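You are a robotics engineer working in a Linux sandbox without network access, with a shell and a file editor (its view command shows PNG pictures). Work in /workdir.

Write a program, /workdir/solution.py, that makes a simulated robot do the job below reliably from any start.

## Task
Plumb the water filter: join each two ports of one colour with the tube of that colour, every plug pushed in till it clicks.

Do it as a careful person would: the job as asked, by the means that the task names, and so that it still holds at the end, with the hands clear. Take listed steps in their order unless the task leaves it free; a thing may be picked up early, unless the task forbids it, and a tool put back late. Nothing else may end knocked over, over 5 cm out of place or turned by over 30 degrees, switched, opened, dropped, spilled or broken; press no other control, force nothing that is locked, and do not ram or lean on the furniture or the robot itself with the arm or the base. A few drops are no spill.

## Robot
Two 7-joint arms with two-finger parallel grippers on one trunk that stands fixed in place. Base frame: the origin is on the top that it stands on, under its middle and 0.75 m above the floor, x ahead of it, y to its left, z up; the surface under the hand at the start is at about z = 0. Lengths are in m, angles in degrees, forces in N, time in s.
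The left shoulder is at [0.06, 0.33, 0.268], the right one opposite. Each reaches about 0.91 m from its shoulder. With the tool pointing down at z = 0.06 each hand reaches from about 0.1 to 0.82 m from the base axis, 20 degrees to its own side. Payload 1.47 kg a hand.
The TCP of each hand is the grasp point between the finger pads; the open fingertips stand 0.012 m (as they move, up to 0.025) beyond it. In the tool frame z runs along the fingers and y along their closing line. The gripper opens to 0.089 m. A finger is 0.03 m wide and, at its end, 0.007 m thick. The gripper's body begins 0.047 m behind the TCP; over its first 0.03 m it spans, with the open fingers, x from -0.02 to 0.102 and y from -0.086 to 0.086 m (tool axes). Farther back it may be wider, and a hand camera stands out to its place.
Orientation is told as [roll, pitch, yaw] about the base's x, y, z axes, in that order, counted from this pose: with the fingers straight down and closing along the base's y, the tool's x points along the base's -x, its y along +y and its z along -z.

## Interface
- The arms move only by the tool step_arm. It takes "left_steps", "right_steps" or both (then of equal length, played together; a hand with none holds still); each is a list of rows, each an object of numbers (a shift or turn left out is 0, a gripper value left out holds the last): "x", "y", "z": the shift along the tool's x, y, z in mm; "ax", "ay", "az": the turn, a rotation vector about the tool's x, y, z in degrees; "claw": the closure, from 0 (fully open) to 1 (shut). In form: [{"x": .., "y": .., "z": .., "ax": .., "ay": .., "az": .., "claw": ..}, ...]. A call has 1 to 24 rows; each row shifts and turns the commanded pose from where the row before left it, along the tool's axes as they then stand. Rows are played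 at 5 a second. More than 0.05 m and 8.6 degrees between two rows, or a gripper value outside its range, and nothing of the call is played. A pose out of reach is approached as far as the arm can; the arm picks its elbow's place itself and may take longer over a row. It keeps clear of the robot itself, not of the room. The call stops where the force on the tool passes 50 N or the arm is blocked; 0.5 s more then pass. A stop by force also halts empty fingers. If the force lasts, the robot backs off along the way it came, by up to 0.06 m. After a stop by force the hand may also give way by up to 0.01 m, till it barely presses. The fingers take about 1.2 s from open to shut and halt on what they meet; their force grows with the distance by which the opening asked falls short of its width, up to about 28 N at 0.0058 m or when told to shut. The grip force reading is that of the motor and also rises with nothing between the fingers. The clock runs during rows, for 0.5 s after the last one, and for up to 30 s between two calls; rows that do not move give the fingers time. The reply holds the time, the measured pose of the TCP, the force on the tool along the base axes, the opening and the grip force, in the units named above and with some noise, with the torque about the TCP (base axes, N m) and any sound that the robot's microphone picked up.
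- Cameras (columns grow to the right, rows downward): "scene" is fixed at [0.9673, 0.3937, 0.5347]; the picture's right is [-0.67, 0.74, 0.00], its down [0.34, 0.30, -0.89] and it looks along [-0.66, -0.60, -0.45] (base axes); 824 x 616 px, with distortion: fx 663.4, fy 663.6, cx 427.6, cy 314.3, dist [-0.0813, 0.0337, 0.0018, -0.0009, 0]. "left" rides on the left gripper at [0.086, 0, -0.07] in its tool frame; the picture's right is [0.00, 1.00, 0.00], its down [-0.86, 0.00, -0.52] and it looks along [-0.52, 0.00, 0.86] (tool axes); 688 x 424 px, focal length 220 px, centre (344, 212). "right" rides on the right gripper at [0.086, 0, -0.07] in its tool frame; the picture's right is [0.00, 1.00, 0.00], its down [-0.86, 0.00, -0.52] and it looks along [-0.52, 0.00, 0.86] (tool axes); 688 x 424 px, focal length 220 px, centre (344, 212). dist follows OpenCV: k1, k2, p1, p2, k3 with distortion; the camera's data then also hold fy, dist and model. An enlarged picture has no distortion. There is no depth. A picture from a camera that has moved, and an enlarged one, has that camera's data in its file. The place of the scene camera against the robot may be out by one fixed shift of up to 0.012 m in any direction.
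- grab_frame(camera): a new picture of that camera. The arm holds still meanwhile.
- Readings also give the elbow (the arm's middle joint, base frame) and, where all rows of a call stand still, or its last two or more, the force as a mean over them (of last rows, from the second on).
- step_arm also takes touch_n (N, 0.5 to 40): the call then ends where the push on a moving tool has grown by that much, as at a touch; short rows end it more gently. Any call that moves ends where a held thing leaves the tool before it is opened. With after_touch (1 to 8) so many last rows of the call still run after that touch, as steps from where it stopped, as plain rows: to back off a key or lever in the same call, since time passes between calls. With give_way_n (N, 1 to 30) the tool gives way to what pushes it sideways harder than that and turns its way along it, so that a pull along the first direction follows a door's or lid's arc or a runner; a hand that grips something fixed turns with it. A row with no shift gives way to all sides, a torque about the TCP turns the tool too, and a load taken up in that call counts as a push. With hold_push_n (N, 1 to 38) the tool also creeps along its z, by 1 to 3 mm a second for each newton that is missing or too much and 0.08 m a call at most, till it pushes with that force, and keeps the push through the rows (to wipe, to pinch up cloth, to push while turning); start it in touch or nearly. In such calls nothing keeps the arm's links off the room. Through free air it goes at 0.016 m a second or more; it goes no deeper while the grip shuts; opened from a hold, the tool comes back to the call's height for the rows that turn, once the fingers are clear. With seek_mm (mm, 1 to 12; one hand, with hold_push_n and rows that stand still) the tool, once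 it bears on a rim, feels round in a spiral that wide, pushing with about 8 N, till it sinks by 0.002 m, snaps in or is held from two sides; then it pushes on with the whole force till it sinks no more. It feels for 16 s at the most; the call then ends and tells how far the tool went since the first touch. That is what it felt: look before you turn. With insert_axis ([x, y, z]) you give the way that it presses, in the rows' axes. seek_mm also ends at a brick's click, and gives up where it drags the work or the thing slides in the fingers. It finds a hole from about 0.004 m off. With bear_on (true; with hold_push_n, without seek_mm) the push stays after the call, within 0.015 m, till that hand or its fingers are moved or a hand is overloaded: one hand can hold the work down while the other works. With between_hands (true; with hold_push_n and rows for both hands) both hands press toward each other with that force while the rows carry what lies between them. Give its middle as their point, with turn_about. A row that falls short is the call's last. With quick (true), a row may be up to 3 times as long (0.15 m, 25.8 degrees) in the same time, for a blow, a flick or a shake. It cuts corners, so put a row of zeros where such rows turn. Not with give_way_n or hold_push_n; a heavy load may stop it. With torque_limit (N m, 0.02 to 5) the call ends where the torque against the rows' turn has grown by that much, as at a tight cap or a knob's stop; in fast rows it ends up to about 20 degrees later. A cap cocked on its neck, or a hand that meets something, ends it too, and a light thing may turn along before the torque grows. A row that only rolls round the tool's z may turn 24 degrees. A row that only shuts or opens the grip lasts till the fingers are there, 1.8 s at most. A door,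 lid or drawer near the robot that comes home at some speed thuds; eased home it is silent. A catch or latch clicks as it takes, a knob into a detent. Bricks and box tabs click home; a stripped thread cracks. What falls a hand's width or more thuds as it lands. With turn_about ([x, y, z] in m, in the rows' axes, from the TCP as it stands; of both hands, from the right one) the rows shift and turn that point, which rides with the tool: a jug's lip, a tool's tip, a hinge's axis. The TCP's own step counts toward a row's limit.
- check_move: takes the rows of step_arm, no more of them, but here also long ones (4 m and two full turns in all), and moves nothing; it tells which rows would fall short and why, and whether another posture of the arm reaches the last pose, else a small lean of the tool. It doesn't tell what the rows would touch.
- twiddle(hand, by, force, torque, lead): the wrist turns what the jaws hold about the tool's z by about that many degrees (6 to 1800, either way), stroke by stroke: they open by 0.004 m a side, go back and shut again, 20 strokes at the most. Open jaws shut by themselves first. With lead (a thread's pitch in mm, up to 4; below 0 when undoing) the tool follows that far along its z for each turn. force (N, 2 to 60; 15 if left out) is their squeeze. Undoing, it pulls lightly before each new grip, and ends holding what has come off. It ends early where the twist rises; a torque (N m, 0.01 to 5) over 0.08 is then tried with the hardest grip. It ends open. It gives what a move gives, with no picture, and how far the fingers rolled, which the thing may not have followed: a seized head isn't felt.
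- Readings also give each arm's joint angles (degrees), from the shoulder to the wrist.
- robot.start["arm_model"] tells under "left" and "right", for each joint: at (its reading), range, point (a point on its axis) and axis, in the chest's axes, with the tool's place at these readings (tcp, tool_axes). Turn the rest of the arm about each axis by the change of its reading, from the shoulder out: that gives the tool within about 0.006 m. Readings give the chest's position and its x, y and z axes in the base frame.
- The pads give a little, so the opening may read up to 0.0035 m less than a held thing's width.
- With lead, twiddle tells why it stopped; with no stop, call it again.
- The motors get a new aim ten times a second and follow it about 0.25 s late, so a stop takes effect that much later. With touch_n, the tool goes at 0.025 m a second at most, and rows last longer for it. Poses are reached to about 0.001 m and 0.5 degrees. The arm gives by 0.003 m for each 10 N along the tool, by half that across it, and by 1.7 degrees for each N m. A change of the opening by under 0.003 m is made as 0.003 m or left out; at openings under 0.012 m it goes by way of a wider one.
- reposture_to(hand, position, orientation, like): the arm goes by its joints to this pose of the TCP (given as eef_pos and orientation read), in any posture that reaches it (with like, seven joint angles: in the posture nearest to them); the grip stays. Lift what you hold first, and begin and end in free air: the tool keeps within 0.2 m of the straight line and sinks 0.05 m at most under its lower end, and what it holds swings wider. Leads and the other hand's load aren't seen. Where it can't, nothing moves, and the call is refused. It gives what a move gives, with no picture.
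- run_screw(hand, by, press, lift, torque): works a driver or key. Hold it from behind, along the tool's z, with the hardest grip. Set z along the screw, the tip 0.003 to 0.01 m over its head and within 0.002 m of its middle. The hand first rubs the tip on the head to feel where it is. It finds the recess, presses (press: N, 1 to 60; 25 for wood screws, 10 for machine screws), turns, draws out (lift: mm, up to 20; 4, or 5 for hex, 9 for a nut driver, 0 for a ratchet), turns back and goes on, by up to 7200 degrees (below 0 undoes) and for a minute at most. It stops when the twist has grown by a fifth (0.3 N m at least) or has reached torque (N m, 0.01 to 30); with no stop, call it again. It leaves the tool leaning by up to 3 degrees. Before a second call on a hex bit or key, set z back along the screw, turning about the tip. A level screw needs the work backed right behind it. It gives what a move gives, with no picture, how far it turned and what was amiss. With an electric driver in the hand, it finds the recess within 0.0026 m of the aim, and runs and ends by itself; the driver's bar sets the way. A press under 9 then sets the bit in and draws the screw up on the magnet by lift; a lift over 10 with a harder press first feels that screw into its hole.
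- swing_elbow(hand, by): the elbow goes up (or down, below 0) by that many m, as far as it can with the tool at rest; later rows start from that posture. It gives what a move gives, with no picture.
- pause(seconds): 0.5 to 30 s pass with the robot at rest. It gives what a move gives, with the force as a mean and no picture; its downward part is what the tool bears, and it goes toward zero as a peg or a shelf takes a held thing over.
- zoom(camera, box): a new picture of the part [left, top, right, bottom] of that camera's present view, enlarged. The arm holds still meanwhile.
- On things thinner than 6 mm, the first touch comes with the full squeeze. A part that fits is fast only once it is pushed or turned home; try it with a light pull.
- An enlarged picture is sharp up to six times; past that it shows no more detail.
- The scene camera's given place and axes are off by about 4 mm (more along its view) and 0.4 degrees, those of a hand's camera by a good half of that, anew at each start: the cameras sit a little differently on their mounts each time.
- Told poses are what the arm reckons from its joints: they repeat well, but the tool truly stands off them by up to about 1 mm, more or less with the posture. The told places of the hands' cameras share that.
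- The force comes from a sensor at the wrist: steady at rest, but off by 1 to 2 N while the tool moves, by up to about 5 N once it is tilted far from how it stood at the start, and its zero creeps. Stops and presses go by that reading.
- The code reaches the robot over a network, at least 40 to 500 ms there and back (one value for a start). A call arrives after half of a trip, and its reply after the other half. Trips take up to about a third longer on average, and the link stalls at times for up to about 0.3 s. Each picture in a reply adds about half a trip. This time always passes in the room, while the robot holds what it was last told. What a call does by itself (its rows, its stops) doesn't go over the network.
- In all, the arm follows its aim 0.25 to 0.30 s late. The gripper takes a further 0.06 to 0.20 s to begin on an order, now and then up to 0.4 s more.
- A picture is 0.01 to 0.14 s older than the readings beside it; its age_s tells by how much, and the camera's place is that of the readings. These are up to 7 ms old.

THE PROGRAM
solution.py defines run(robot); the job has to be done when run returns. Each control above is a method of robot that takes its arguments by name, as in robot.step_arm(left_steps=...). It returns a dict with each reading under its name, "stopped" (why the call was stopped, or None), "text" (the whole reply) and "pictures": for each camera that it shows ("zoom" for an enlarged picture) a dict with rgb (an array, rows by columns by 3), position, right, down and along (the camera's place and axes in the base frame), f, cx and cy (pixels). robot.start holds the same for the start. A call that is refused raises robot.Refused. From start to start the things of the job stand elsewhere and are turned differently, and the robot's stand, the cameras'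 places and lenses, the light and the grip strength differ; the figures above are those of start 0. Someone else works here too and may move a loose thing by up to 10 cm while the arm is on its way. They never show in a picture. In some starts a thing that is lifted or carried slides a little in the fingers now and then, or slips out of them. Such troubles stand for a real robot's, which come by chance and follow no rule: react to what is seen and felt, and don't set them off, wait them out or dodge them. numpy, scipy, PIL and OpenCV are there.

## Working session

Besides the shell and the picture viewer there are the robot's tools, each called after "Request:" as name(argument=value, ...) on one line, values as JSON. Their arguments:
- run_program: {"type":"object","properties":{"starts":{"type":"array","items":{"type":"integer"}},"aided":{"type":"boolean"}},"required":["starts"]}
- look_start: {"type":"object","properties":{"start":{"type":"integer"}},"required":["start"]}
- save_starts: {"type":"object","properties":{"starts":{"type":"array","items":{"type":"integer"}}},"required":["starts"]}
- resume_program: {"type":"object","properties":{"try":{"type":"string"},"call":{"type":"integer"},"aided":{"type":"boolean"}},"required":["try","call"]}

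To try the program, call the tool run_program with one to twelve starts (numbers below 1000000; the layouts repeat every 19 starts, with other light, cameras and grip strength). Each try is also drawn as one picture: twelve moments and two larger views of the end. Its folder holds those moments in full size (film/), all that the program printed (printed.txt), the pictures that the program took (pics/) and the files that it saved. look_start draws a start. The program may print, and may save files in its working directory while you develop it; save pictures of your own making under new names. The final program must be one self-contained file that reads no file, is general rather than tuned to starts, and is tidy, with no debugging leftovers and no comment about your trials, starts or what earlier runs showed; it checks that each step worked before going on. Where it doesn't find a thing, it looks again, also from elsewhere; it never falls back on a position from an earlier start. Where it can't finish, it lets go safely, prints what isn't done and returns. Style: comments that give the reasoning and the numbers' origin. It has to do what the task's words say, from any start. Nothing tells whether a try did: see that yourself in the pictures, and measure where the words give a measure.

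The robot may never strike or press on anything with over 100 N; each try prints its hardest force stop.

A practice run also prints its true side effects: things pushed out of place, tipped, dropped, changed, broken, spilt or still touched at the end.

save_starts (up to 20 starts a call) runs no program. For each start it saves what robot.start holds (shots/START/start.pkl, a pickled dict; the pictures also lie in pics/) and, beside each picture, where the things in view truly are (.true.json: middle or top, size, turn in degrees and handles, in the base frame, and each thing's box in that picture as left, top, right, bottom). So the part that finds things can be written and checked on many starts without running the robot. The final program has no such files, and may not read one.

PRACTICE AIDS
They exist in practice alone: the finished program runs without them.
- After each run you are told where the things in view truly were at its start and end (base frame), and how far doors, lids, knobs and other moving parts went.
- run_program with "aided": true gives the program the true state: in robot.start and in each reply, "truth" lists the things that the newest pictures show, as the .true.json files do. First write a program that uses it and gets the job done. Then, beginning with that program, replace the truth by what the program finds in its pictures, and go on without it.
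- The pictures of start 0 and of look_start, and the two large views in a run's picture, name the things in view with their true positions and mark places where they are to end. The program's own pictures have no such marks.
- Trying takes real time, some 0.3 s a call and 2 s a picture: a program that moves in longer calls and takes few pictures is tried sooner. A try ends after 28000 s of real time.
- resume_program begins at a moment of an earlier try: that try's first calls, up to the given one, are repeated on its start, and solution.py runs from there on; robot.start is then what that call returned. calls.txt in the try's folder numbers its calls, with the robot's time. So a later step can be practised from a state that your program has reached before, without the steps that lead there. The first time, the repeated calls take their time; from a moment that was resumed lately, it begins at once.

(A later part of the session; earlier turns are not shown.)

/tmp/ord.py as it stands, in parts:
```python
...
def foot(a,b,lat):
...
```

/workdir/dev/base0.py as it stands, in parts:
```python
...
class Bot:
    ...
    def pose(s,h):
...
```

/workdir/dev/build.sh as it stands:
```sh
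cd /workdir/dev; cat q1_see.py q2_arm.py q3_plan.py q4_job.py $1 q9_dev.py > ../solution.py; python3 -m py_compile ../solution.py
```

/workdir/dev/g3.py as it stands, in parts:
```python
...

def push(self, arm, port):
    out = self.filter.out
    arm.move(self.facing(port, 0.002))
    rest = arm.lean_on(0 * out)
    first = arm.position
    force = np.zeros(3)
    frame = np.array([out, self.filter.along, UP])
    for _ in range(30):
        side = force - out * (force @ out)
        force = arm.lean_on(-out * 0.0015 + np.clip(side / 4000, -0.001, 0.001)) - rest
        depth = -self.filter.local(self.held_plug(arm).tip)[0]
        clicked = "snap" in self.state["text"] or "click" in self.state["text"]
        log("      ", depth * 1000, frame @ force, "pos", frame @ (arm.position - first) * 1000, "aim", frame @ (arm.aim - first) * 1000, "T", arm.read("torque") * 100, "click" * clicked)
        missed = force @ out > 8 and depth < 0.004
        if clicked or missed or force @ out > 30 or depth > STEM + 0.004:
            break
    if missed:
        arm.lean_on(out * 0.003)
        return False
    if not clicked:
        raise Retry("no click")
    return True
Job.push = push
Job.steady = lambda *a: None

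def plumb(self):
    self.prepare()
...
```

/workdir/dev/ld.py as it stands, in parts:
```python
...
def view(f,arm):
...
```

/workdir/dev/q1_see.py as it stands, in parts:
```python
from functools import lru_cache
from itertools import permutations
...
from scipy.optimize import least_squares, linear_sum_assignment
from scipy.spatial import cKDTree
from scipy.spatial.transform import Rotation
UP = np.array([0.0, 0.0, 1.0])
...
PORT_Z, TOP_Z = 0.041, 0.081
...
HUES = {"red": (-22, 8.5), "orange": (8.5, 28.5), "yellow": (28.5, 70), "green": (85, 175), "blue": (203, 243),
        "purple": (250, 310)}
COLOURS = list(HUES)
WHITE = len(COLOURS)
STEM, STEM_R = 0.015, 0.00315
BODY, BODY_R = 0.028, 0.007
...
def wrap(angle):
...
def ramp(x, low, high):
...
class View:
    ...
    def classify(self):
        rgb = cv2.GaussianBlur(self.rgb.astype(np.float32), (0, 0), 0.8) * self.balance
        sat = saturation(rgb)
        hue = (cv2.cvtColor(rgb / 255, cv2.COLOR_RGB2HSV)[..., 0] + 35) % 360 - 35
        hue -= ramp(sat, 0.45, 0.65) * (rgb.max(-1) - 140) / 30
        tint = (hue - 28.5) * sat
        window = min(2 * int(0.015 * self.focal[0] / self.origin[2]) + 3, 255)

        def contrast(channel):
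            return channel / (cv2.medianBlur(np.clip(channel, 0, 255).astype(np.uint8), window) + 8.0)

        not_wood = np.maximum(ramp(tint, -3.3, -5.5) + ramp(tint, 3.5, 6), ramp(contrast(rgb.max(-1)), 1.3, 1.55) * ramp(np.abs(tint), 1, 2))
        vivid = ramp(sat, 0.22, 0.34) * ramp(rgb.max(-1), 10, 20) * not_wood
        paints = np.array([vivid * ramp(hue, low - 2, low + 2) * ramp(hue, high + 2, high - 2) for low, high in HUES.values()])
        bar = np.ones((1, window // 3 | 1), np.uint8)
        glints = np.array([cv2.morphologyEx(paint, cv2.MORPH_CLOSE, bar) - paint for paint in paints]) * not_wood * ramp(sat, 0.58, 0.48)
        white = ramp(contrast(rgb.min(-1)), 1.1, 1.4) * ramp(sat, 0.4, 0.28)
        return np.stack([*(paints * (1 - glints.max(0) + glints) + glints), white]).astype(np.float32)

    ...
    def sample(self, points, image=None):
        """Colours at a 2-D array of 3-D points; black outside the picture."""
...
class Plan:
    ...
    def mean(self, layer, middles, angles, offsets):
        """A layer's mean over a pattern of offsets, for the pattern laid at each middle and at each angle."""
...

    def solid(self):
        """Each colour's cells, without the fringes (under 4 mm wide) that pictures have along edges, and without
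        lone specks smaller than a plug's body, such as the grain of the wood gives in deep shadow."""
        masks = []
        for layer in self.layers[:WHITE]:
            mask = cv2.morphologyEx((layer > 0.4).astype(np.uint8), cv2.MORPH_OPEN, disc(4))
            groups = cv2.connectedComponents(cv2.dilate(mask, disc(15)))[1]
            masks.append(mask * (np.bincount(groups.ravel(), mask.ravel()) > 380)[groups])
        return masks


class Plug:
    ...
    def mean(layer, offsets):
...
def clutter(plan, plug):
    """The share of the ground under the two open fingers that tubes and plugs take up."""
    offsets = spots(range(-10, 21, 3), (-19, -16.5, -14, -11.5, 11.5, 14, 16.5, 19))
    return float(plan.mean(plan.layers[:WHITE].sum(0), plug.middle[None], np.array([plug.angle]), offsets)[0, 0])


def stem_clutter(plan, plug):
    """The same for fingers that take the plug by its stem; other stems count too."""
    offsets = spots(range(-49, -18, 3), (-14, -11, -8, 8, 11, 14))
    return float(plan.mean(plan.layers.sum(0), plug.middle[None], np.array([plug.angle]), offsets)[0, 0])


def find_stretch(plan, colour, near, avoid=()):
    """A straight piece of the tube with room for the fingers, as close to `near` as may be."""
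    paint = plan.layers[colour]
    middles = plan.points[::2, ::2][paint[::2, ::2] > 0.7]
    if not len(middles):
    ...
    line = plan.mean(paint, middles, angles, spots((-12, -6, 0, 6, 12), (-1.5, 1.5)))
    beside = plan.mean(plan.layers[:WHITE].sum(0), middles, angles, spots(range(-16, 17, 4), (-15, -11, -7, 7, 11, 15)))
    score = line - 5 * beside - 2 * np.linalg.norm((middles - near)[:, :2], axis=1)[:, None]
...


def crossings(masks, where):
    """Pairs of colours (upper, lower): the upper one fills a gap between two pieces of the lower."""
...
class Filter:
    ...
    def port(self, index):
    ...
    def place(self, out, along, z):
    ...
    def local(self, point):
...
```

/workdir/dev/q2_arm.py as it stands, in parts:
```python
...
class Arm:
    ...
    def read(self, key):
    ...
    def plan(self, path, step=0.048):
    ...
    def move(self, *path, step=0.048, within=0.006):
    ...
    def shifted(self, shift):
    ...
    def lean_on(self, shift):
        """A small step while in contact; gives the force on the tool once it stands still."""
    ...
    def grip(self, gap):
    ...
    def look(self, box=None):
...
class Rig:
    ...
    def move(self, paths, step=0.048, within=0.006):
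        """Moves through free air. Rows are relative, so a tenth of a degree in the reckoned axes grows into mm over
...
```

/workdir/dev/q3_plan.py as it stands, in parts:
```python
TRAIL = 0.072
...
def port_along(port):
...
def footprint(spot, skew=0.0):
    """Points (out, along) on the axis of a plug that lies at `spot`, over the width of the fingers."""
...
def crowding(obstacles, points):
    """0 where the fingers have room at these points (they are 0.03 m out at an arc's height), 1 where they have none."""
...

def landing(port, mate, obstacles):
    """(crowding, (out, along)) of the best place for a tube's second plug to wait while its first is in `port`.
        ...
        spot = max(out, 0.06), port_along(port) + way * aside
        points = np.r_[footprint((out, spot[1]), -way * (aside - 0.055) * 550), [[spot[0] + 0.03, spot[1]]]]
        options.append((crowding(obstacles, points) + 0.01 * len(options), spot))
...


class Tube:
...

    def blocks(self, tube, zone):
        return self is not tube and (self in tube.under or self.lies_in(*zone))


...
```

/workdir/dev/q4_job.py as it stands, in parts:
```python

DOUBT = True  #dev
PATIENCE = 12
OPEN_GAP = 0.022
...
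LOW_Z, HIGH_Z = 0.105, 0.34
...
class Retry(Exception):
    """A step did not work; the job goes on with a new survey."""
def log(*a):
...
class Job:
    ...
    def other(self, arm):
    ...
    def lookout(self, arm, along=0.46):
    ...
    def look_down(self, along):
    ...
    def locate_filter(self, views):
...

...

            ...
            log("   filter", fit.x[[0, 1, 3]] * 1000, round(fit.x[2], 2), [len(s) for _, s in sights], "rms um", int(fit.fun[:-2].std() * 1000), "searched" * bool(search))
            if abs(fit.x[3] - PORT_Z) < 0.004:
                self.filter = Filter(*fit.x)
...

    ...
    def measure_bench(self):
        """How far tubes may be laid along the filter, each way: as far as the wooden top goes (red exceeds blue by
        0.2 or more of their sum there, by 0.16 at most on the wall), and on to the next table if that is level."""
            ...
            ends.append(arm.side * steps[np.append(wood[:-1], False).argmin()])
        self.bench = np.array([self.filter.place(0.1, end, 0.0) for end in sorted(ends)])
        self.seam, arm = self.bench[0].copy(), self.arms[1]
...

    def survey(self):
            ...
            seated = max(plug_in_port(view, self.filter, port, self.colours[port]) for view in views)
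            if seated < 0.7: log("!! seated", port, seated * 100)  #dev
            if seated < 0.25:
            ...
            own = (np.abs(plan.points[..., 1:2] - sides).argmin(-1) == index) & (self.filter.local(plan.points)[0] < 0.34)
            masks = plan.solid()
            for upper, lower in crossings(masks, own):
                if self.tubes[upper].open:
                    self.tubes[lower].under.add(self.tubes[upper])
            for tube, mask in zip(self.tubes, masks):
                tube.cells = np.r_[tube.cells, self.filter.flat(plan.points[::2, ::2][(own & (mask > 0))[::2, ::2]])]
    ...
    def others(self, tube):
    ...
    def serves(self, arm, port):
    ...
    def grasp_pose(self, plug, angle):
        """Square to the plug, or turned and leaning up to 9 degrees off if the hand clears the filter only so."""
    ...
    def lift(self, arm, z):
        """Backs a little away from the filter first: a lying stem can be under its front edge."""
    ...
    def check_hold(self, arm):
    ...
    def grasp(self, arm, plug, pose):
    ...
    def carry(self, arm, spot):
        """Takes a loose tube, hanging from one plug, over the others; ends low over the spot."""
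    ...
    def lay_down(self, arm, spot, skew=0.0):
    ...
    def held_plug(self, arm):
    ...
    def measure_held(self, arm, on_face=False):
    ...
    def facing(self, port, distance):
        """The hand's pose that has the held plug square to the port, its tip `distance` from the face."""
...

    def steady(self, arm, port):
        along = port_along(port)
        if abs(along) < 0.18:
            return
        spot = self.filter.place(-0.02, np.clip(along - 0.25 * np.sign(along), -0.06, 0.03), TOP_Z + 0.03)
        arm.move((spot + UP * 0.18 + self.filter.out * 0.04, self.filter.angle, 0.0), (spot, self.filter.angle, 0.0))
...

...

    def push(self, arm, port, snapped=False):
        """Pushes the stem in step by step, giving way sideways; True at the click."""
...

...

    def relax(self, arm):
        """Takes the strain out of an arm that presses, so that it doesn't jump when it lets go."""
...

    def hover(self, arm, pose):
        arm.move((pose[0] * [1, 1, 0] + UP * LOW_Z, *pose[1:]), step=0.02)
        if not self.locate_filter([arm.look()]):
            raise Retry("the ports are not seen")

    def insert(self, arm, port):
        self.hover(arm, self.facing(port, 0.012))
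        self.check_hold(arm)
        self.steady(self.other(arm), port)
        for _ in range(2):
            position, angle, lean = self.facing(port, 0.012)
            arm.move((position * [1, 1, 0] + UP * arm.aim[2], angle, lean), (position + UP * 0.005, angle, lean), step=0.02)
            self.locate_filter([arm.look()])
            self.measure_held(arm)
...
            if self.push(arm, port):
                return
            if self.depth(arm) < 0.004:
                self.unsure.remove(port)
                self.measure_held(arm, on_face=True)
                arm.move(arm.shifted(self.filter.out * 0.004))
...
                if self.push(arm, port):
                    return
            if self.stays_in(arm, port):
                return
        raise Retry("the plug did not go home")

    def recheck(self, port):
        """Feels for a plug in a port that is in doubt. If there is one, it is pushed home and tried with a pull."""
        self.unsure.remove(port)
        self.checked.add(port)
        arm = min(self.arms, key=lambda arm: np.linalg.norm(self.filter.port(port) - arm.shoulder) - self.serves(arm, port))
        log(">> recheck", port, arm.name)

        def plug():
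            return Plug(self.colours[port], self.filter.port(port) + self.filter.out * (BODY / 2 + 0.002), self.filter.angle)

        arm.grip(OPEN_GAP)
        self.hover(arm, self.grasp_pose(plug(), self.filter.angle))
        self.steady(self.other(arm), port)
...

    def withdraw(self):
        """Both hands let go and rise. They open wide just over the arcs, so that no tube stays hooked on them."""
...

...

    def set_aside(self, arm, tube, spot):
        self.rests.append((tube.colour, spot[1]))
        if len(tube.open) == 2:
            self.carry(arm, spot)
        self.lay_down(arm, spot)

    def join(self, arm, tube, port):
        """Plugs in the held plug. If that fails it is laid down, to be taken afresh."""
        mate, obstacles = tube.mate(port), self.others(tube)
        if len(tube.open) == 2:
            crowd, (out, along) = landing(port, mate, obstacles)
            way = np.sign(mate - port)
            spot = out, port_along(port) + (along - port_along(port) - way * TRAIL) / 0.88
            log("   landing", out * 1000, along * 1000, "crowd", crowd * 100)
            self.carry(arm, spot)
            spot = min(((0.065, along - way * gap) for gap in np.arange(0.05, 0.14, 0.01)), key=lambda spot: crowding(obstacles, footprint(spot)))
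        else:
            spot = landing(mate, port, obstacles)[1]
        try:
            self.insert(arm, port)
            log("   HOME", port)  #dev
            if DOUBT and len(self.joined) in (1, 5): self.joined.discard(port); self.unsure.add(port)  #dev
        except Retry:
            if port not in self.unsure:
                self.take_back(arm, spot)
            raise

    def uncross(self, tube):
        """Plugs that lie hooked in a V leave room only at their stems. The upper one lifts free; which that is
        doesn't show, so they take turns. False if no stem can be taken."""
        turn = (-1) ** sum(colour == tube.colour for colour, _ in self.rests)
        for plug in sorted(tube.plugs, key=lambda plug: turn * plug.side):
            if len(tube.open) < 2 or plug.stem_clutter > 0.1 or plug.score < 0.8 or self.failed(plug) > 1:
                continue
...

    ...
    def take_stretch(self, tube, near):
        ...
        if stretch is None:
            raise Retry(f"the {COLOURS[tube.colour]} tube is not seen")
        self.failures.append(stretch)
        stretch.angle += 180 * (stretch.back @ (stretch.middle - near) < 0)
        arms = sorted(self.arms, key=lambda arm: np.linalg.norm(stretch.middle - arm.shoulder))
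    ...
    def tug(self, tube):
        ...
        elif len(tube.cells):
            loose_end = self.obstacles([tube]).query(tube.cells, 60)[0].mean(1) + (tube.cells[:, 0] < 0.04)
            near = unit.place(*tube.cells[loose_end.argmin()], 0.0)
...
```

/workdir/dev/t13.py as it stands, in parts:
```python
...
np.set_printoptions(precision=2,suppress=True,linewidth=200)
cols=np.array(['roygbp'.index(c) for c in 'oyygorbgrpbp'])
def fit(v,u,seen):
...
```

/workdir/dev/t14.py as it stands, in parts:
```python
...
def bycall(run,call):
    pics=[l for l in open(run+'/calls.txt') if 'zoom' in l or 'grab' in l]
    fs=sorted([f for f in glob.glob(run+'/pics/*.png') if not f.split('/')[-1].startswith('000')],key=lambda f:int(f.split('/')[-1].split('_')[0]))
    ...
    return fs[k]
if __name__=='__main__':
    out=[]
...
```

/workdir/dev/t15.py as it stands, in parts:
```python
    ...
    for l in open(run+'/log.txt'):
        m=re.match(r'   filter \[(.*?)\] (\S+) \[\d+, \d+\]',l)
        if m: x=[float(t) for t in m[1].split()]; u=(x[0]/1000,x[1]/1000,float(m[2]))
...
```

View /tmp/m126.png

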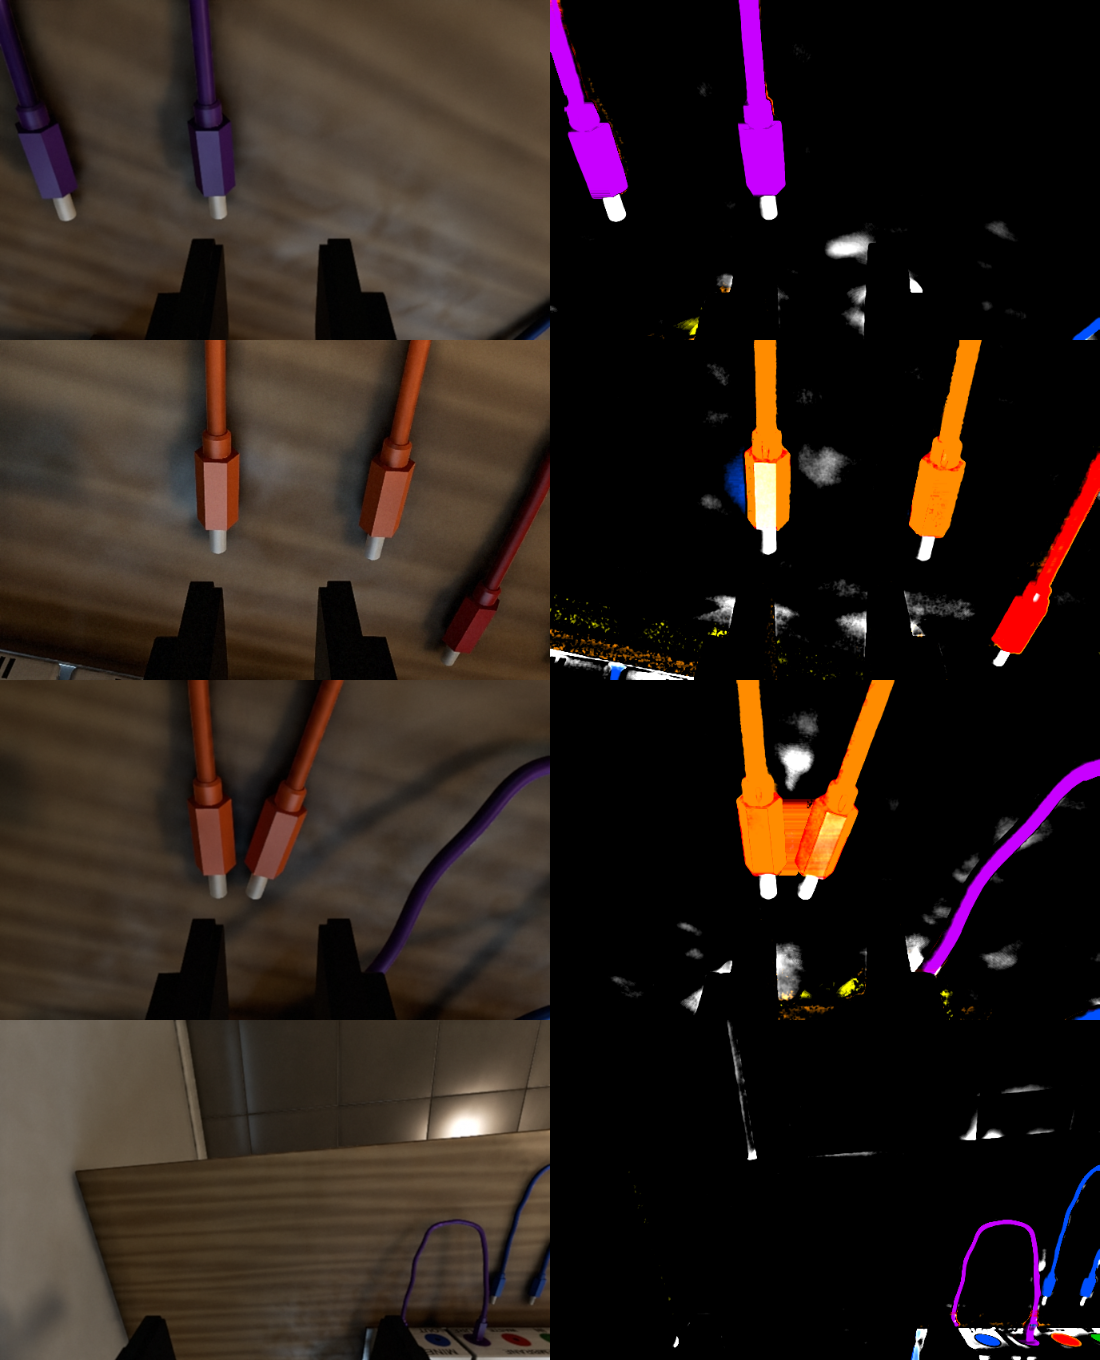

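```bash
cd /workdir; python3 - <<'E'
p='dev/q1_see.py'; s=open(p).read()
old=s[s.index("        paints = np.array([vivid"):s.index("        white = ramp(contrast")]
new='''        outside = np.array([np.abs(wrap(hue - (low + high) / 2)) - (high - low) / 2 for low, high in HUES.values()])
        paints = vivid * ramp(outside, 2, -2)
        bar = np.ones((1, window // 3 | 1), np.uint8)
        glints = np.array([cv2.morphologyEx(paint, cv2.MORPH_CLOSE, bar) - paint for paint in paints])
        glints *= not_wood * ramp(sat, 0.58, 0.48) * ramp(sat, 0.08, 0.14) * ramp(outside, 30, 20)
'''
s=s.replace(old,new); open(p,'w').write(s)
E
sh dev/build.sh; (python3 dev/t15.py runs/021_start43 runs/021_start44 > /tmp/o1.txt 2>&1 &  python3 dev/t15.py runs/021_start54 runs/021_start38 runs/021_start55 > /tmp/o2.txt 2>&1; wait); cat /tmp/o1.txt /tmp/o2.txt | sed 's/np.float64//g; s/array//g'
cat > dev/t16.py <<'E'
import sys; sys.path.insert(0,'dev')
from ld import *
rows=[]
for run in sorted(glob.glob('runs/01[789]_start*')+glob.glob('runs/02*_start*')):
    L=open(run+'/log.txt').read().split('\n')
    m=[l for l in L if l.startswith('cal')][-1]
    x=[float(t) for t in re.findall(r'-?[\d.]+',m.split('um')[1])]
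    u=S.Filter(x[1]/1000,x[2]/1000,x[4],x[3]/1000)
    old=[l for l in L if l.startswith('bench')][0][6:20]
    fs=sorted(glob.glob(run+'/pics/*zoom.png'),key=lambda f:int(f.split('/')[-1].split('_')[0]))[2:4]
    steps=np.arange(0.36,0.80,0.005); out=[]; prof=[]
    for f,arm,side in zip(fs,('left','right'),(1,-1)):
        v=view(f,arm)
        pts=np.array([[u.place(o,side*s,0.) for o in np.arange(0,.25,.01)] for s in steps])
        r,_,b=(v.sample(pts)*v.balance).transpose(2,0,1)
        w=np.quantile((r-b)/(r+b+1),.8,axis=1)
        drop=np.convolve(w,[-1]*4+[1]*4,'valid')/4
        k=drop.argmax(); o=drop.copy(); o[max(k-6,0):k+7]=0
        out.append((int(side*steps[k+4]*1000),round(float(drop[k]),2),round(float(o.max()),2))); prof.append(w)
    rows.append(np.concatenate(prof))
    print(run[5:],old,out)
Image.fromarray(np.kron(np.clip(np.array(rows)*600+40,0,255),np.ones((8,5))).astype(np.uint8)).save('/tmp/m127.png')
E
python3 dev/t16.py
```

```text
   43 64 p None (([454.2, 387.2,   6.1]), 26, 2, (0.95))
   43 79 p (([428.5, 441.6,   6.2]), 26, 1, (0.66)) (([428.2, 441.5,   6.3]), 26, 2, (0.94))
   43 316 o None (([416.8,  58.5,   6.6]), 12, 0, (0.92))
   43 331 o None (([428.4,  -0.6,   6.5]), 12, 0, (0.94))
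   43 346 o None (([417.4,  58.6,   7.4]), 12, 0, (0.94))
   43 362 o None (([428.5,  -0.7,   6.4]), 12, 0, (0.91))
   43 501 r (([375.6, -61.8,   6.7]), 6, 0, (0.82)) (([375.5, -61.8,   6.7]), 6, 0, (0.97))
   43 826 g (([ 380.2, -241.7,    7.7]), -15, 4, (0.78)) (([ 380.3, -241.6,    7.7]), -15, 4, (0.88))
   43 921 o None (([401.1, 432.8,   6.2]), 16, -1, (0.96))
   43 936 o (([401.1, 432.4,   6.6]), 15, -1, (0.79)) (([405.4, 409.9,   6.8]), -3, 0, (0.88))
runs/021_start43 19 [0.899, 0.941, 1.271] [0.66, 0.88, 0.0]
   44 91 p (([416.9, 270.6,  13.3]), 38, -3, (0.92)) (([417.6, 271.6,  14.2]), 40, -4, (0.92))
runs/021_start44 16 [0.956, 0.956, 0.178] [0.92, 0.92, 0.0]
   54 302 g (([368.3,  54.1,   6.9]), -25, 0, (0.86)) (([368.3,  54.1,   6.9]), -25, 0, (0.96))
runs/021_start54 20 [0.943, 0.95, 0.08] [0.86, 0.88, 0.01]
   38 646 p (([401.4, 161.3,   5.9]), -25, 0, (0.86)) (([401.3, 161.3,   6. ]), -25, 0, (0.96))
runs/021_start38 14 [0.938, 0.946, 0.048] [0.86, 0.89, 0.0]
runs/021_start55 1 [0.899, 0.974, 0.014] [0.9, 0.97, 0.01]
017_start1 [ 650. -550.]  [(650, 0.46, 0.01), (-550, 0.38, 0.02)]
017_start14 [ 735. -465.]  [(735, 0.36, 0.01), (-465, 0.35, 0.0)]
017_start2 [ 715. -490.]  [(715, 0.38, 0.01), (-490, 0.4, 0.01)]
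017_start9 [ 690. -525.]  [(690, 0.41, 0.01), (-525, 0.32, 0.03)]
018_start0 [ 735. -475.]  [(725, 0.47, 0.01), (-475, 0.36, 0.0)]
018_start10 [ 705. -495.]  [(705, 0.36, 0.0), (-495, 0.39, 0.01)]
018_start12 [ 650. -555.]  [(650, 0.4, 0.01), (-555, 0.34, 0.01)]
018_start13 [ 735. -465.]  [(735, 0.44, 0.03), (-465, 0.36, 0.01)]
018_start15 [ 720. -495.]  [(720, 0.46, 0.02), (-495, 0.31, 0.01)]
018_start16 [ 655. -560.]  [(655, 0.38, 0.01), (-560, 0.27, 0.01)]
018_start17 [ 705. -515.]  [(705, 0.39, 0.01), (-515, 0.27, 0.02)]
018_start18 [ 700. -505.]  [(700, 0.49, 0.01), (-505, 0.35, 0.01)]
018_start4 [ 660. -540.]  [(660, 0.44, 0.01), (-540, 0.47, 0.01)]
018_start6 [ 670. -545.]  [(670, 0.43, 0.0), (-545, 0.39, 0.01)]
018_start7 [ 715. -485.]  [(715, 0.34, 0.0), (-485, 0.33, 0.01)]
018_start8 [ 725. -475.]  [(725, 0.34, 0.01), (-475, 0.45, 0.01)]
019_start10 [ 705. -500.]  [(705, 0.38, 0.01), (-500, 0.36, 0.01)]
019_start16 [ 655. -560.]  [(655, 0.38, 0.01), (-560, 0.26, 0.01)]
019_start17 [ 705. -510.]  [(705, 0.41, 0.01), (-515, 0.26, 0.02)]
019_start18 [ 700. -505.]  [(700, 0.5, 0.01), (-505, 0.38, 0.01)]
019_start6 [ 670. -545.]  [(670, 0.42, 0.01), (-545, 0.32, 0.01)]
019_start8 [ 725. -475.]  [(725, 0.34, 0.0), (-475, 0.4, 0.01)]
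020_start19 [ 730. -475.]  [(725, 0.46, 0.01), (-475, 0.37, 0.01)]
020_start22 [ 750. -450.]  [(745, 0.3, 0.02), (-450, 0.31, 0.01)]
020_start24 [ 755. -450.]  [(765, 0.39, 0.01), (-450, 0.38, 0.02)]
020_start25 [ 670. -540.]  [(670, 0.4, 0.01), (-545, 0.31, 0.01)]
020_start27 [ 725. -475.]  [(725, 0.37, 0.0), (-475, 0.36, 0.01)]
020_start29 [ 705. -495.]  [(705, 0.45, 0.01), (-495, 0.35, 0.02)]
020_start30 [ 725. -480.]  [(725, 0.49, 0.0), (-480, 0.39, 0.03)]
020_start32 [ 735. -465.]  [(735, 0.57, 0.02), (-465, 0.42, 0.01)]
020_start33 [ 735. -465.]  [(735, 0.43, 0.01), (-465, 0.4, 0.01)]
020_start35 [ 655. -560.]  [(655, 0.43, 0.01), (-560, 0.3, 0.02)]
020_start36 [ 700. -510.]  [(700, 0.46, 0.01), (-510, 0.34, 0.02)]
020_start37 [ 700. -505.]  [(695, 0.54, 0.01), (-505, 0.36, 0.01)]
021_start38 [ 730. -475.]  [(730, 0.51, 0.01), (-475, 0.39, 0.0)]
021_start41 [ 745. -450.]  [(745, 0.51, 0.02), (-455, 0.3, 0.0)]
021_start43 [ 755. -450.]  [(760, 0.38, 0.02), (-450, 0.34, 0.02)]
021_start44 [ 665. -545.]  [(665, 0.39, 0.01), (-545, 0.33, 0.01)]
021_start46 [ 725. -475.]  [(725, 0.48, 0.0), (-475, 0.47, 0.02)]
021_start48 [ 755. -495.]  [(705, 0.46, 0.01), (-495, 0.44, 0.02)]
021_start49 [ 735. -480.]  [(725, 0.5, 0.01), (-480, 0.37, 0.01)]
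021_start51 [ 735. -465.]  [(735, 0.4, 0.01), (-465, 0.44, 0.01)]
021_start52 [ 735. -465.]  [(735, 0.38, 0.01), (-465, 0.31, 0.01)]
021_start54 [ 650. -560.]  [(650, 0.42, 0.01), (-560, 0.27, 0.02)]
021_start55 [ 360. -510.]  [(700, 0.37, 0.01), (-510, 0.31, 0.02)]
021_start56 [ 700. -505.]  [(700, 0.52, 0.0), (-505, 0.4, 0.01)]
```

View /tmp/m127.png

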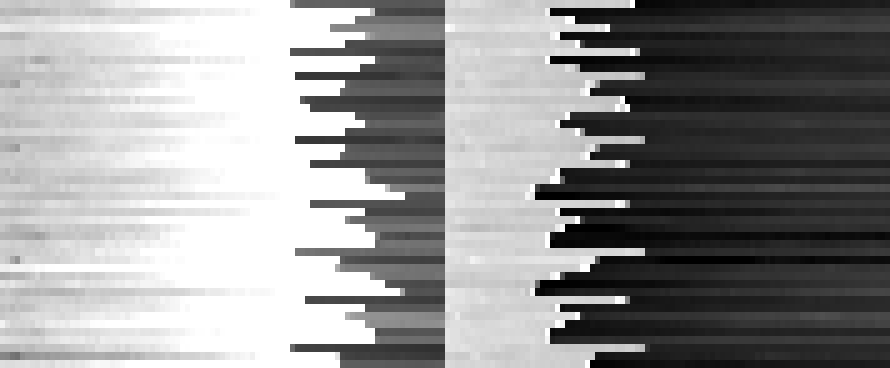

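```bash
cd /workdir; python3 dev/t14.py /tmp/m128.png 021_start49:734:l 021_start49:737:l 021_start49:881:l 021_start49:904:l; grep -A1 "^t=1[3-7]" runs/021_start49/log.txt | grep -v "^--" | paste - - | cut -c1-150
```

```text
runs/021_start49/pics/792_zoom.png
runs/021_start49/pics/795_zoom.png
runs/021_start49/pics/943_zoom.png
runs/021_start49/pics/966_zoom.png
t=130 call 64 survey	      red 787 under  | r d84 s-507 a7 q0.99 c0.00/0.00 r0.0 -1 | r d80 s-439 a2 q0.96 c0.00/0.00 r0.0 +1
t=1324 call 738 survey	      purple 640 under  | 
t=1362 call 761 survey	      purple 591 under  | 
t=1397 call 784 survey	      purple 618 under  | 
t=1434 call 807 survey	      purple 647 under  | 
t=1476 call 832 survey	      purple 708 under  | p d89 s327 a-48 q0.96 c0.00/0.00 r0.0 +1
t=1519 call 857 survey	      purple 684 under  | p d33 s310 a-23 q0.97 c0.03/0.02 r0.0 +1
t=1561 call 882 survey	      purple 686 under  | p d29 s276 a-8 q0.92 c0.40/0.04 r1.0 +1
t=1601 call 905 survey	      purple 635 under  | p d100 s147 a62 q0.97 c0.04/0.28 r1.0 -1
t=1640 call 927 survey	      purple 689 under  | p d85 s198 a41 q0.92 c0.07/0.01 r1.0 -1
t=1668 call 944 survey	      purple 676 under  | p d81 s198 a36 q0.89 c0.43/0.00 r1.0 -1
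t=1707 call 967 survey	      purple 681 under  | p d96 s193 a41 q0.87 c0.13/0.00 r1.0 -1
```

View /tmp/m128.png

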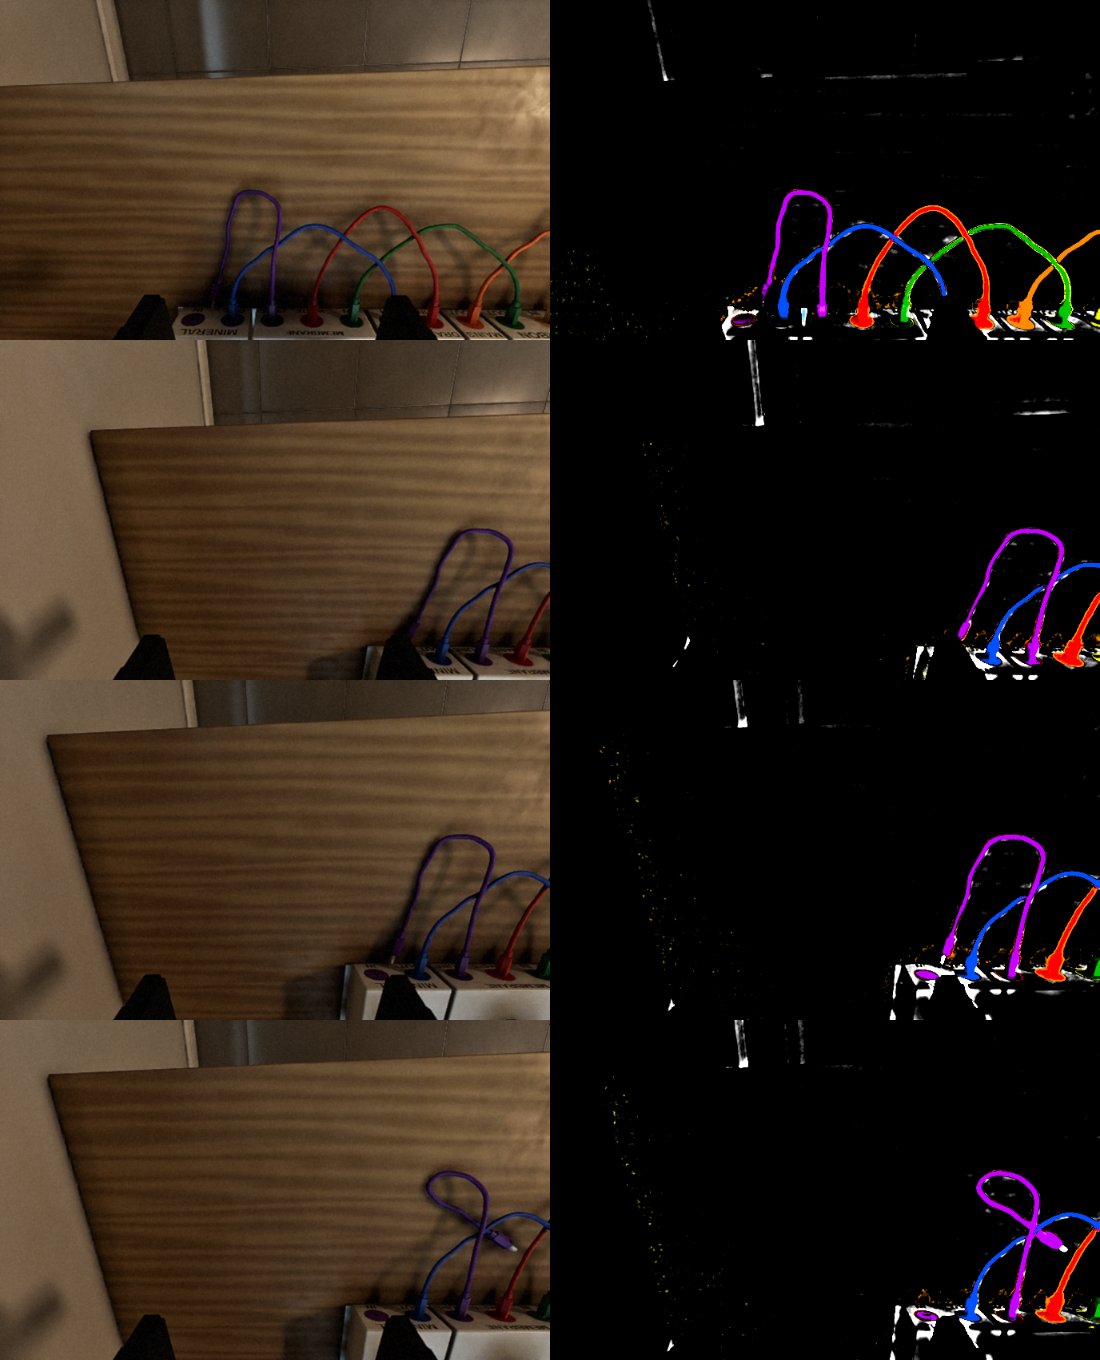

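```bash
cd /workdir; grep -B2 -A3 "filter not seen" runs/021_start54/log.txt | grep -v posture | cut -c1-130 | head -24; grep -h "seated" runs/021_start*/log.txt | head; grep -h "filter \[" runs/021_start*/log.txt | grep -o "\[[0-9]*, [0-9]*\] rms" | tr -d '[],' | awk '{print $1+$2}' | sort -n | uniq -c | tr '\n' ';'; grep -c searched runs/021_start*/log.txt | tr '\n' ' '
```

```text
   filter [314.5  92.8  45.3] 4.1 [9, 10] rms um 1502 
   filter [314.5  92.8  45.3] 4.1 [9, 10] rms um 1518 searched
   filter not seen
t=853 call 493 survey
--
   filter [314.6  92.5  45.1] 4.1 [9, 10] rms um 1468 
   filter [314.6  92.5  45.1] 4.1 [9, 10] rms um 1480 searched
   filter not seen
   upright right [ 58.2  -8.1 -19.5 117.3  -9.5  62.4  38.2] [  79.1 -333.   565. ] None
--
   filter [314.6  92.5  45.2] 4.1 [9, 10] rms um 1424 
   filter [314.6  92.5  45.2] 4.1 [9, 10] rms um 1446 searched
   filter not seen
t=1064 call 626 survey
--
   filter [314.8  92.6  45.1] 4.1 [7, 8] rms um 1480 
   filter [314.8  92.6  45.1] 4.1 [7, 8] rms um 1485 searched
   filter not seen
t=1180 call 706 survey
      2 7;      9 8;      9 9;     10 10;     10 11;     10 12;     17 13;     20 14;     25 15;     25 16;     11 17;     25 18;     38 19;     41 20;runs/021_start38/log.txt:0 runs/021_start41/log.txt:0 runs/021_start43/log.txt:0 runs/021_start44/log.txt:0 runs/021_start46/log.txt:0 runs/021_start48/log.txt:0 runs/021_start49/log.txt:0 runs/021_start51/log.txt:0 runs/021_start52/log.txt:0 runs/021_start54/log.txt:4 runs/021_start55/log.txt:0 runs/021_start56/log.txt:0 
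```

```bash
cd /workdir; python3 - <<'E'
p='dev/q4_job.py'; s=open(p).read()
def rep(a,b):
    global s
    assert s.count(a)==1,(s.count(a),a)
    s=s.replace(a,b)
def between(a,b,new):
    global s
    i=s.index(a); j=s.index(b,i)
    s=s[:i]+new+s[j:]

# bench
between('        """How far tubes may be laid along','        self.bench = np.array','''        """How far tubes may be laid along the filter, each way: as far as the wooden top goes, and on to the next
        table if that is level. At the wood's edge the excess of red over blue falls by 0.25 or more of their sum
        within 40 mm; sheen and shade change it by 0.03 at most."""
        steps, ends = np.arange(0.36, 0.82, 0.005), []
        for arm, view in zip(self.arms, self.look_down(0.46)):
            points = np.array([[self.filter.place(out, arm.side * step, 0.0) for out in np.arange(0, 0.25, 0.01)] for step in steps])
            red, _, blue = (view.sample(points) * view.balance).transpose(2, 0, 1)
            warmth = np.quantile((red - blue) / (red + blue + 1), 0.8, axis=1)
            fall = np.convolve(warmth, np.repeat([-0.25, 0.25], 4), "valid")
            ends.append(arm.side * steps[fall.argmax() + 4 if fall.max() > 0.1 else -1])
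''')
rep("abs(fit.x[3] - PORT_Z) < 0.004","abs(fit.x[3] - PORT_Z) < 0.008")
rep("            masks = plan.solid()\n            for upper, lower in crossings(masks, own):","            for upper, lower in crossings(plan.solid, own):")
rep("zip(self.tubes, masks)","zip(self.tubes, plan.solid)")
rep('''            if seated < 0.7: log("!! seated", port, seated * 100)  #dev''','''            if seated < 0.7: log("!! seated", port, seated * 100)  #dev''')

between("    def steady(self","        spot = self.filter.place(-0.02",'''    def steady(self, arm, port):
        along = port_along(port)
        if arm.side * along > -0.12:
            return
''')
between("    def push(self","    def relax(self",'''    def push(self, arm, port):
        """Pushes the stem in step by step, giving way sideways; True at the click."""
        self.unsure.add(port)
        out = self.filter.out
        rest, force, clicked = arm.lean_on(0 * out), np.zeros(3), False
        trace = []  #dev
        mode = DOUBT.pop(len(self.joined), None)  #dev
        for _ in range(25):
            force = arm.lean_on(-out * 0.002 + np.clip((force - out * (force @ out)) / 4000, -0.001, 0.001)) - rest
            depth = self.depth(arm)
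            clicked = depth > 0.008 and ("snap" in self.state["text"] or "click" in self.state["text"])
            trace.append(f"{depth*1000:.1f}:{force @ out:.0f}" + "*" * bool(clicked))  #dev
            if mode == "deaf": clicked = False  #dev
            if mode == "part" and depth > 0.0072 and force @ out > 7.5: break  #dev
            if clicked or force @ out > (11 if depth < 0.004 else 28) or depth > STEM + 0.007:
                break
        log("   push", " ".join(trace), "side", force, "" if clicked else "FAILED", mode or "")
        log("   offset", np.array([self.filter.out, self.filter.along, UP]) @ (self.held_plug(arm).tip - self.filter.port(port)) * 1000)
        if clicked:
            self.joined.add(port)
        if clicked or depth < 0.004:
            self.unsure.remove(port)
        self.relax(arm)
        return clicked

''')
between("    def hover(self","    def withdraw(self",'''    def hover(self, arm, pose):
        """Finds the ports afresh from above that pose or, failing that, from nearer to the filter's middle."""
        inward = -np.sign(self.filter.local(pose[0])[1]) * self.filter.along
        for shift in (0 * UP, inward * 0.04 + (self.filter.out + UP) * 0.02):
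            arm.move((pose[0] * [1, 1, 0] + UP * LOW_Z + shift, *pose[1:]), step=0.02)
            if self.locate_filter([arm.look()]):
                return
        raise Retry("the ports are not seen")

    def insert(self, arm, port):
        self.hover(arm, self.facing(port, 0.012))
        self.check_hold(arm)
        self.steady(self.other(arm), port)
        for _ in range(2):
            position, angle, lean = self.facing(port, 0.012)
            arm.move((position * [1, 1, 0] + UP * arm.aim[2], angle, lean), (position + UP * 0.005, angle, lean), step=0.02)
            self.locate_filter([arm.look()])
            for on_face in (False, True):
                self.measure_held(arm, on_face)
                if on_face:
                    arm.move(arm.shifted(self.filter.out * 0.004))
                arm.move(self.facing(port, 0.003), within=0.0008)
                if self.push(arm, port):
                    return
                if port in self.unsure:
                    raise Retry("the stem went in, but no click was heard")
        raise Retry("the stem did not find the port")

    def recheck(self, port):
        """Feels for a plug in a port that is in doubt and, with this fresh grip, pushes it as far as it goes."""
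        self.unsure.remove(port)
        arm = min(self.arms, key=lambda arm: np.linalg.norm(self.filter.port(port) - arm.shoulder) - self.serves(arm, port))
        log(">> recheck", port, arm.name)

        def plug():
            return Plug(self.colours[port], self.filter.port(port) + self.filter.out * (BODY / 2 + 0.002), self.filter.angle)

        arm.grip(OPEN_GAP)
        self.hover(arm, self.grasp_pose(plug(), self.filter.angle))
        self.steady(self.other(arm), port)
        self.grasp(arm, plug(), self.grasp_pose(plug(), self.filter.angle))
        self.joined.discard(port)
        self.check_hold(arm)
        self.push(arm, port)
        self.joined.add(port)
        self.checked.add(port)
        self.unsure.discard(port)

    def take_back(self, arm):
        """Lifts a plug that did not go in, and lets the other hand leave the filter."""
        self.relax(arm)
        self.lift(arm, LOW_Z)
        holder = self.other(arm)
        if holder.aim[2] < 0.2:
            holder.move(holder.shifted(UP * 0.05), holder.shifted(UP * 0.18 + self.filter.out * 0.1), self.lookout(holder))

''')
between("    def set_aside(self","    def uncross(self",'''    def set_aside(self, arm, tube, spot):
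        """Lays the held plug down. That of a half-joined tube is turned as it would come to rest by itself;
        laid square, it would slide off to the filter's foot."""
        self.rests.append((tube.colour, spot[1]))
        if len(tube.open) == 2:
            self.carry(arm, spot)
            self.lay_down(arm, spot)
        else:
            self.lay_down(arm, (spot[0] + 0.01, spot[1]), splay(spot[1] - port_along(tube.mate(tube.open[0]))))

    def join(self, arm, tube, port):
        """Plugs in the held plug. If that fails it is laid down, to be taken afresh."""
        mate, obstacles = tube.mate(port), self.others(tube)
        if len(tube.open) == 2:
            crowd, (out, along) = landing(port, mate, obstacles)
            way = np.sign(mate - port)
            log("   landing", out * 1000, along * 1000, "crowd", crowd * 100)
            self.carry(arm, (out, port_along(port) + (along - port_along(port) - way * TRAIL) / 0.88))
        try:
            self.insert(arm, port)
            log("   HOME", port)  #dev
        except Retry:
            if port in self.unsure:
                raise
            self.take_back(arm)
            if len(tube.open) == 2:
                spots = [(0.065, along - way * gap) for gap in np.arange(0.05, 0.14, 0.01)]
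                self.lay_down(arm, min(spots, key=lambda spot: crowding(obstacles, footprint(spot))))
            else:
                self.set_aside(arm, tube, landing(mate, port, obstacles)[1])
            raise

''')
between("            loose_end = self.obstacles","        else:\n            raise Retry(f\"the {COLOURS[tube.colour]} tube is not seen\")\n        arm, piece",'''            near = unit.place(*tube.free_end(), 0.0)
''')
rep("DOUBT = True  #dev",'DOUBT = {0: "part", 3: "deaf", 5: "part", 8: "part"}  #dev')
open(p,'w').write(s)

p='dev/q3_plan.py'; s=open(p).read()
rep('''def landing(''','''def splay(aside):
    """The turn of a half-joined tube's free plug that lies this far aside of the joined one."""
    return -550 * (aside - np.copysign(0.055, aside))


def landing(''')
rep("-way * (aside - 0.055) * 550)","splay(way * aside))")
rep('''    def blocks(self''','''    def free_end(self):
        """The cell that lies farthest, going along the tube, from its joined plug or else from its far bend."""
        start = (0.0, port_along(self.mate(self.open[0]))) if len(self.open) == 1 else self.cells[self.cells[:, 0].argmax()]
        tree = cKDTree(self.cells)
        way = dijkstra(tree.sparse_distance_matrix(tree, 0.018).tocsr(), indices=tree.query(start)[1])
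        return self.cells[np.nan_to_num(way, posinf=0.0).argmax()]

    def blocks(self''')
open(p,'w').write(s)

p='dev/q1_see.py'; s=open(p).read()
rep("from functools import lru_cache","from functools import cached_property, lru_cache")
rep("from scipy.spatial import cKDTree","from scipy.sparse.csgraph import dijkstra\nfrom scipy.spatial import cKDTree")
rep("    def solid(self):","    @cached_property\n    def solid(self):")
rep("        return masks\n","        return np.array(masks)\n")
rep("plan.mean(plan.layers[:WHITE].sum(0), plug.middle[None]","plan.mean(plan.solid.max(0), plug.middle[None]")
rep("plan.mean(plan.layers.sum(0), plug.middle[None]","plan.mean(plan.solid.max(0) + plan.layers[WHITE], plug.middle[None]")
rep("plan.mean(plan.layers[:WHITE].sum(0), middles, angles","plan.mean(plan.solid.max(0), middles, angles")
open(p,'w').write(s)
E
sh dev/build.sh; sed -n '/^class Plan/,/^class Plug/p' dev/q1_see.py | grep -n "sum(self.at"; cat dev/t10.py | head -30
```

```text
22:        return sum(self.at(layer, middles[:, None] + offset) for offset in offsets) / len(offsets)
import sys; sys.path.insert(0,'/workdir/dev')
from seq import *
run=sys.argv[2]; sv={t:(u,f) for t,u,f in surveys(run)}; rows=[]
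for t in map(int,sys.argv[3:]):
    unit,fs=sv[t]; vs=[view(f,a) for f,a in zip(fs,('left','right')*2)]; row=[]
    for v in vs[:2]:
        p=S.Plan([v],S.REST_Z,v.origin-[0.3,0.2,0],v.origin+[0.1,0.2,0])
        out,al=unit.local(p.points); p.layers[:,(out<0.003)&(abs(al)<0.37)]=0
        im=v.sample(p.points); im=(255*(im/np.percentile(im,99.5)).clip(0,1)**0.75).astype(np.uint8)
        sol=np.array(p.solid()+[np.zeros_like(out)])
        row.append(np.vstack([im[60:300],paint(p.layers)[60:300],paint(sol)[60:300]])[:,:400])
    rows.append(np.hstack(row[::-1]))
Image.fromarray(np.hstack(rows)).save(sys.argv[1])
```

```bash
cd /workdir; python3 - <<'E'
p='dev/q4_job.py'; s=open(p).read()
i=s.index("    def hover(self"); j=s.index("    def insert(self")
s=s[:i]+'''    def hover(self, arm, pose):
        """Goes over that pose and finds the ports afresh, from there or else from nearer to the filter's middle."""
        above = pose[0] * [1, 1, 0] + UP * LOW_Z, *pose[1:]
        arm.move(above, step=0.02)
        if not self.locate_filter([arm.look()]):
            inward = -np.sign(self.filter.local(arm.aim)[1]) * self.filter.along
            arm.move(arm.shifted(inward * 0.04 + (self.filter.out + UP) * 0.02), step=0.02)
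            if not self.locate_filter([arm.look()]):
                raise Retry("the ports are not seen")
            arm.move(above, step=0.02)

'''+s[j:]
open(p,'w').write(s)
E
sh dev/build.sh; cat > dev/t17.py <<'E'
# replays surveys offline: run t...
import sys; sys.path.insert(0,'dev')
from ld import *
import t14, types
np.set_printoptions(precision=1,suppress=True,linewidth=200)
def replay(run,times=None):
    joined=set()
    for l in open(run+'/log.txt'):
        m=re.match(r'   filter \[(.*?)\] (\S+) \[\d+, \d+\]',l)
        if m: x=[float(t) for t in m[1].split()]; u=(x[0]/1000,x[1]/1000,float(m[2]))
        m=re.match(r'   HOME (\d+)',l)
        if m: joined.add(int(m[1]))
        m=re.match(r't=(\d+) call (\d+)',l)
        if m and (times is None or int(m[1]) in times):
            zs=[int(c.split()[0]) for c in open(run+'/calls.txt') if 'zoom' in c and int(c.split()[0])<=int(m[2])][-4:]
            vs=[view(t14.bycall(run,c),a) for c,a in zip(zs,('left','right')*2)]
            job=S.Job.__new__(S.Job); job.filter=S.Filter(*u); job.tubes=[]; job.joined=set(joined); job.checked=set(); job.unsure=set()
            job.colours=np.array(['roygbp'.index(c) for c in 'oyygorbgrpbp']); job.arms=[]; job.state={'clock':int(m[1])}; job.robot=None
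            job.look_down=lambda a: vs[:2] if a<0.2 else vs[2:]
            yield job,vs
if __name__=='__main__':
    for job,vs in replay(sys.argv[1],list(map(int,sys.argv[2:]))):
        job.survey()
        print([(S.COLOURS[t.colour][0],t.free_end()*1000) for t in job.tubes if t.open])
E
python3 dev/t17.py runs/021_start49 66 1324 1362 1561 2>&1 | grep -v filter; grep -A6 "^t=66" runs/021_start49/log.txt
```

```text
t=66 call 0 survey
      red 645 under  | r d142 s-162 a-33 q0.95 c0.00/0.00 r0.0 -1 | r d168 s-111 a-28 q0.96 c0.00/0.00 r0.0 +1
      orange 847 under  | o d145 s-40 a-13 q0.99 c0.00/0.00 r0.0 -1 | o d157 s17 a-8 q0.97 c0.05/0.00 r0.0 +1
      yellow 1049 under  | y d133 s159 a7 q0.98 c0.00/0.00 r0.0 -1 | y d127 s218 a7 q0.96 c0.00/0.00 r0.0 +1
      green 615 under r | g d195 s-232 a2 q0.98 c0.00/0.00 r0.0 +1 | g d208 s-314 a12 q0.99 c0.00/0.00 r0.0 -1
      blue 776 under  | b d65 s112 a-8 q0.98 c0.00/0.00 r0.0 +1 | b d56 s53 a-8 q0.97 c0.00/0.00 r0.0 -1
      purple 732 under  | p d99 s347 a-23 q0.99 c0.00/0.00 r0.0 -1 | p d123 s402 a-23 q0.90 c0.00/0.00 r0.0 +1
[('r', array([155.8, -99.5])), ('o', array([130.9, -30.5])), ('y', array([110.8, 219.7])), ('g', array([ 193.7, -314.5])), ('b', array([ 49.2, 113. ])), ('p', array([ 85.6, 350.7]))]
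t=1324 call 0 survey
      purple 635 under  | 
[('p', array([ 20.6, 294.2]))]
t=1362 call 0 survey
      purple 592 under  | 
[('p', array([ 30.8, 291.7]))]
t=1561 call 0 survey
      purple 687 under  | p d30 s277 a-8 q0.90 c0.40/0.05 r1.0 +1
[('p', array([ 12. , 276.4]))]
t=66 call 38 survey
      red 646 under  | r d142 s-163 a-33 q0.95 c0.00/0.00 r0.0 -1 | r d168 s-112 a-28 q0.96 c0.00/0.00 r0.0 +1
      orange 846 under  | o d146 s-41 a-13 q0.99 c0.00/0.00 r0.0 -1 | o d160 s17 a-8 q0.97 c0.10/0.00 r0.0 +1
      yellow 1048 under  | y d134 s158 a7 q0.98 c0.00/0.00 r0.0 -1 | y d128 s218 a7 q0.96 c0.01/0.00 r0.0 +1
      green 628 under r | g d195 s-233 a2 q0.98 c0.00/0.00 r0.0 +1 | g d207 s-315 a12 q0.99 c0.00/0.00 r0.0 -1
      blue 775 under  | b d66 s111 a-8 q0.98 c0.00/0.00 r0.0 +1 | b d56 s53 a-8 q0.97 c0.00/0.00 r0.0 -1
      purple 733 under  | p d101 s347 a-23 q0.99 c0.00/0.01 r0.0 -1 | p d125 s402 a-23 q0.90 c0.00/0.00 r0.0 +1
```

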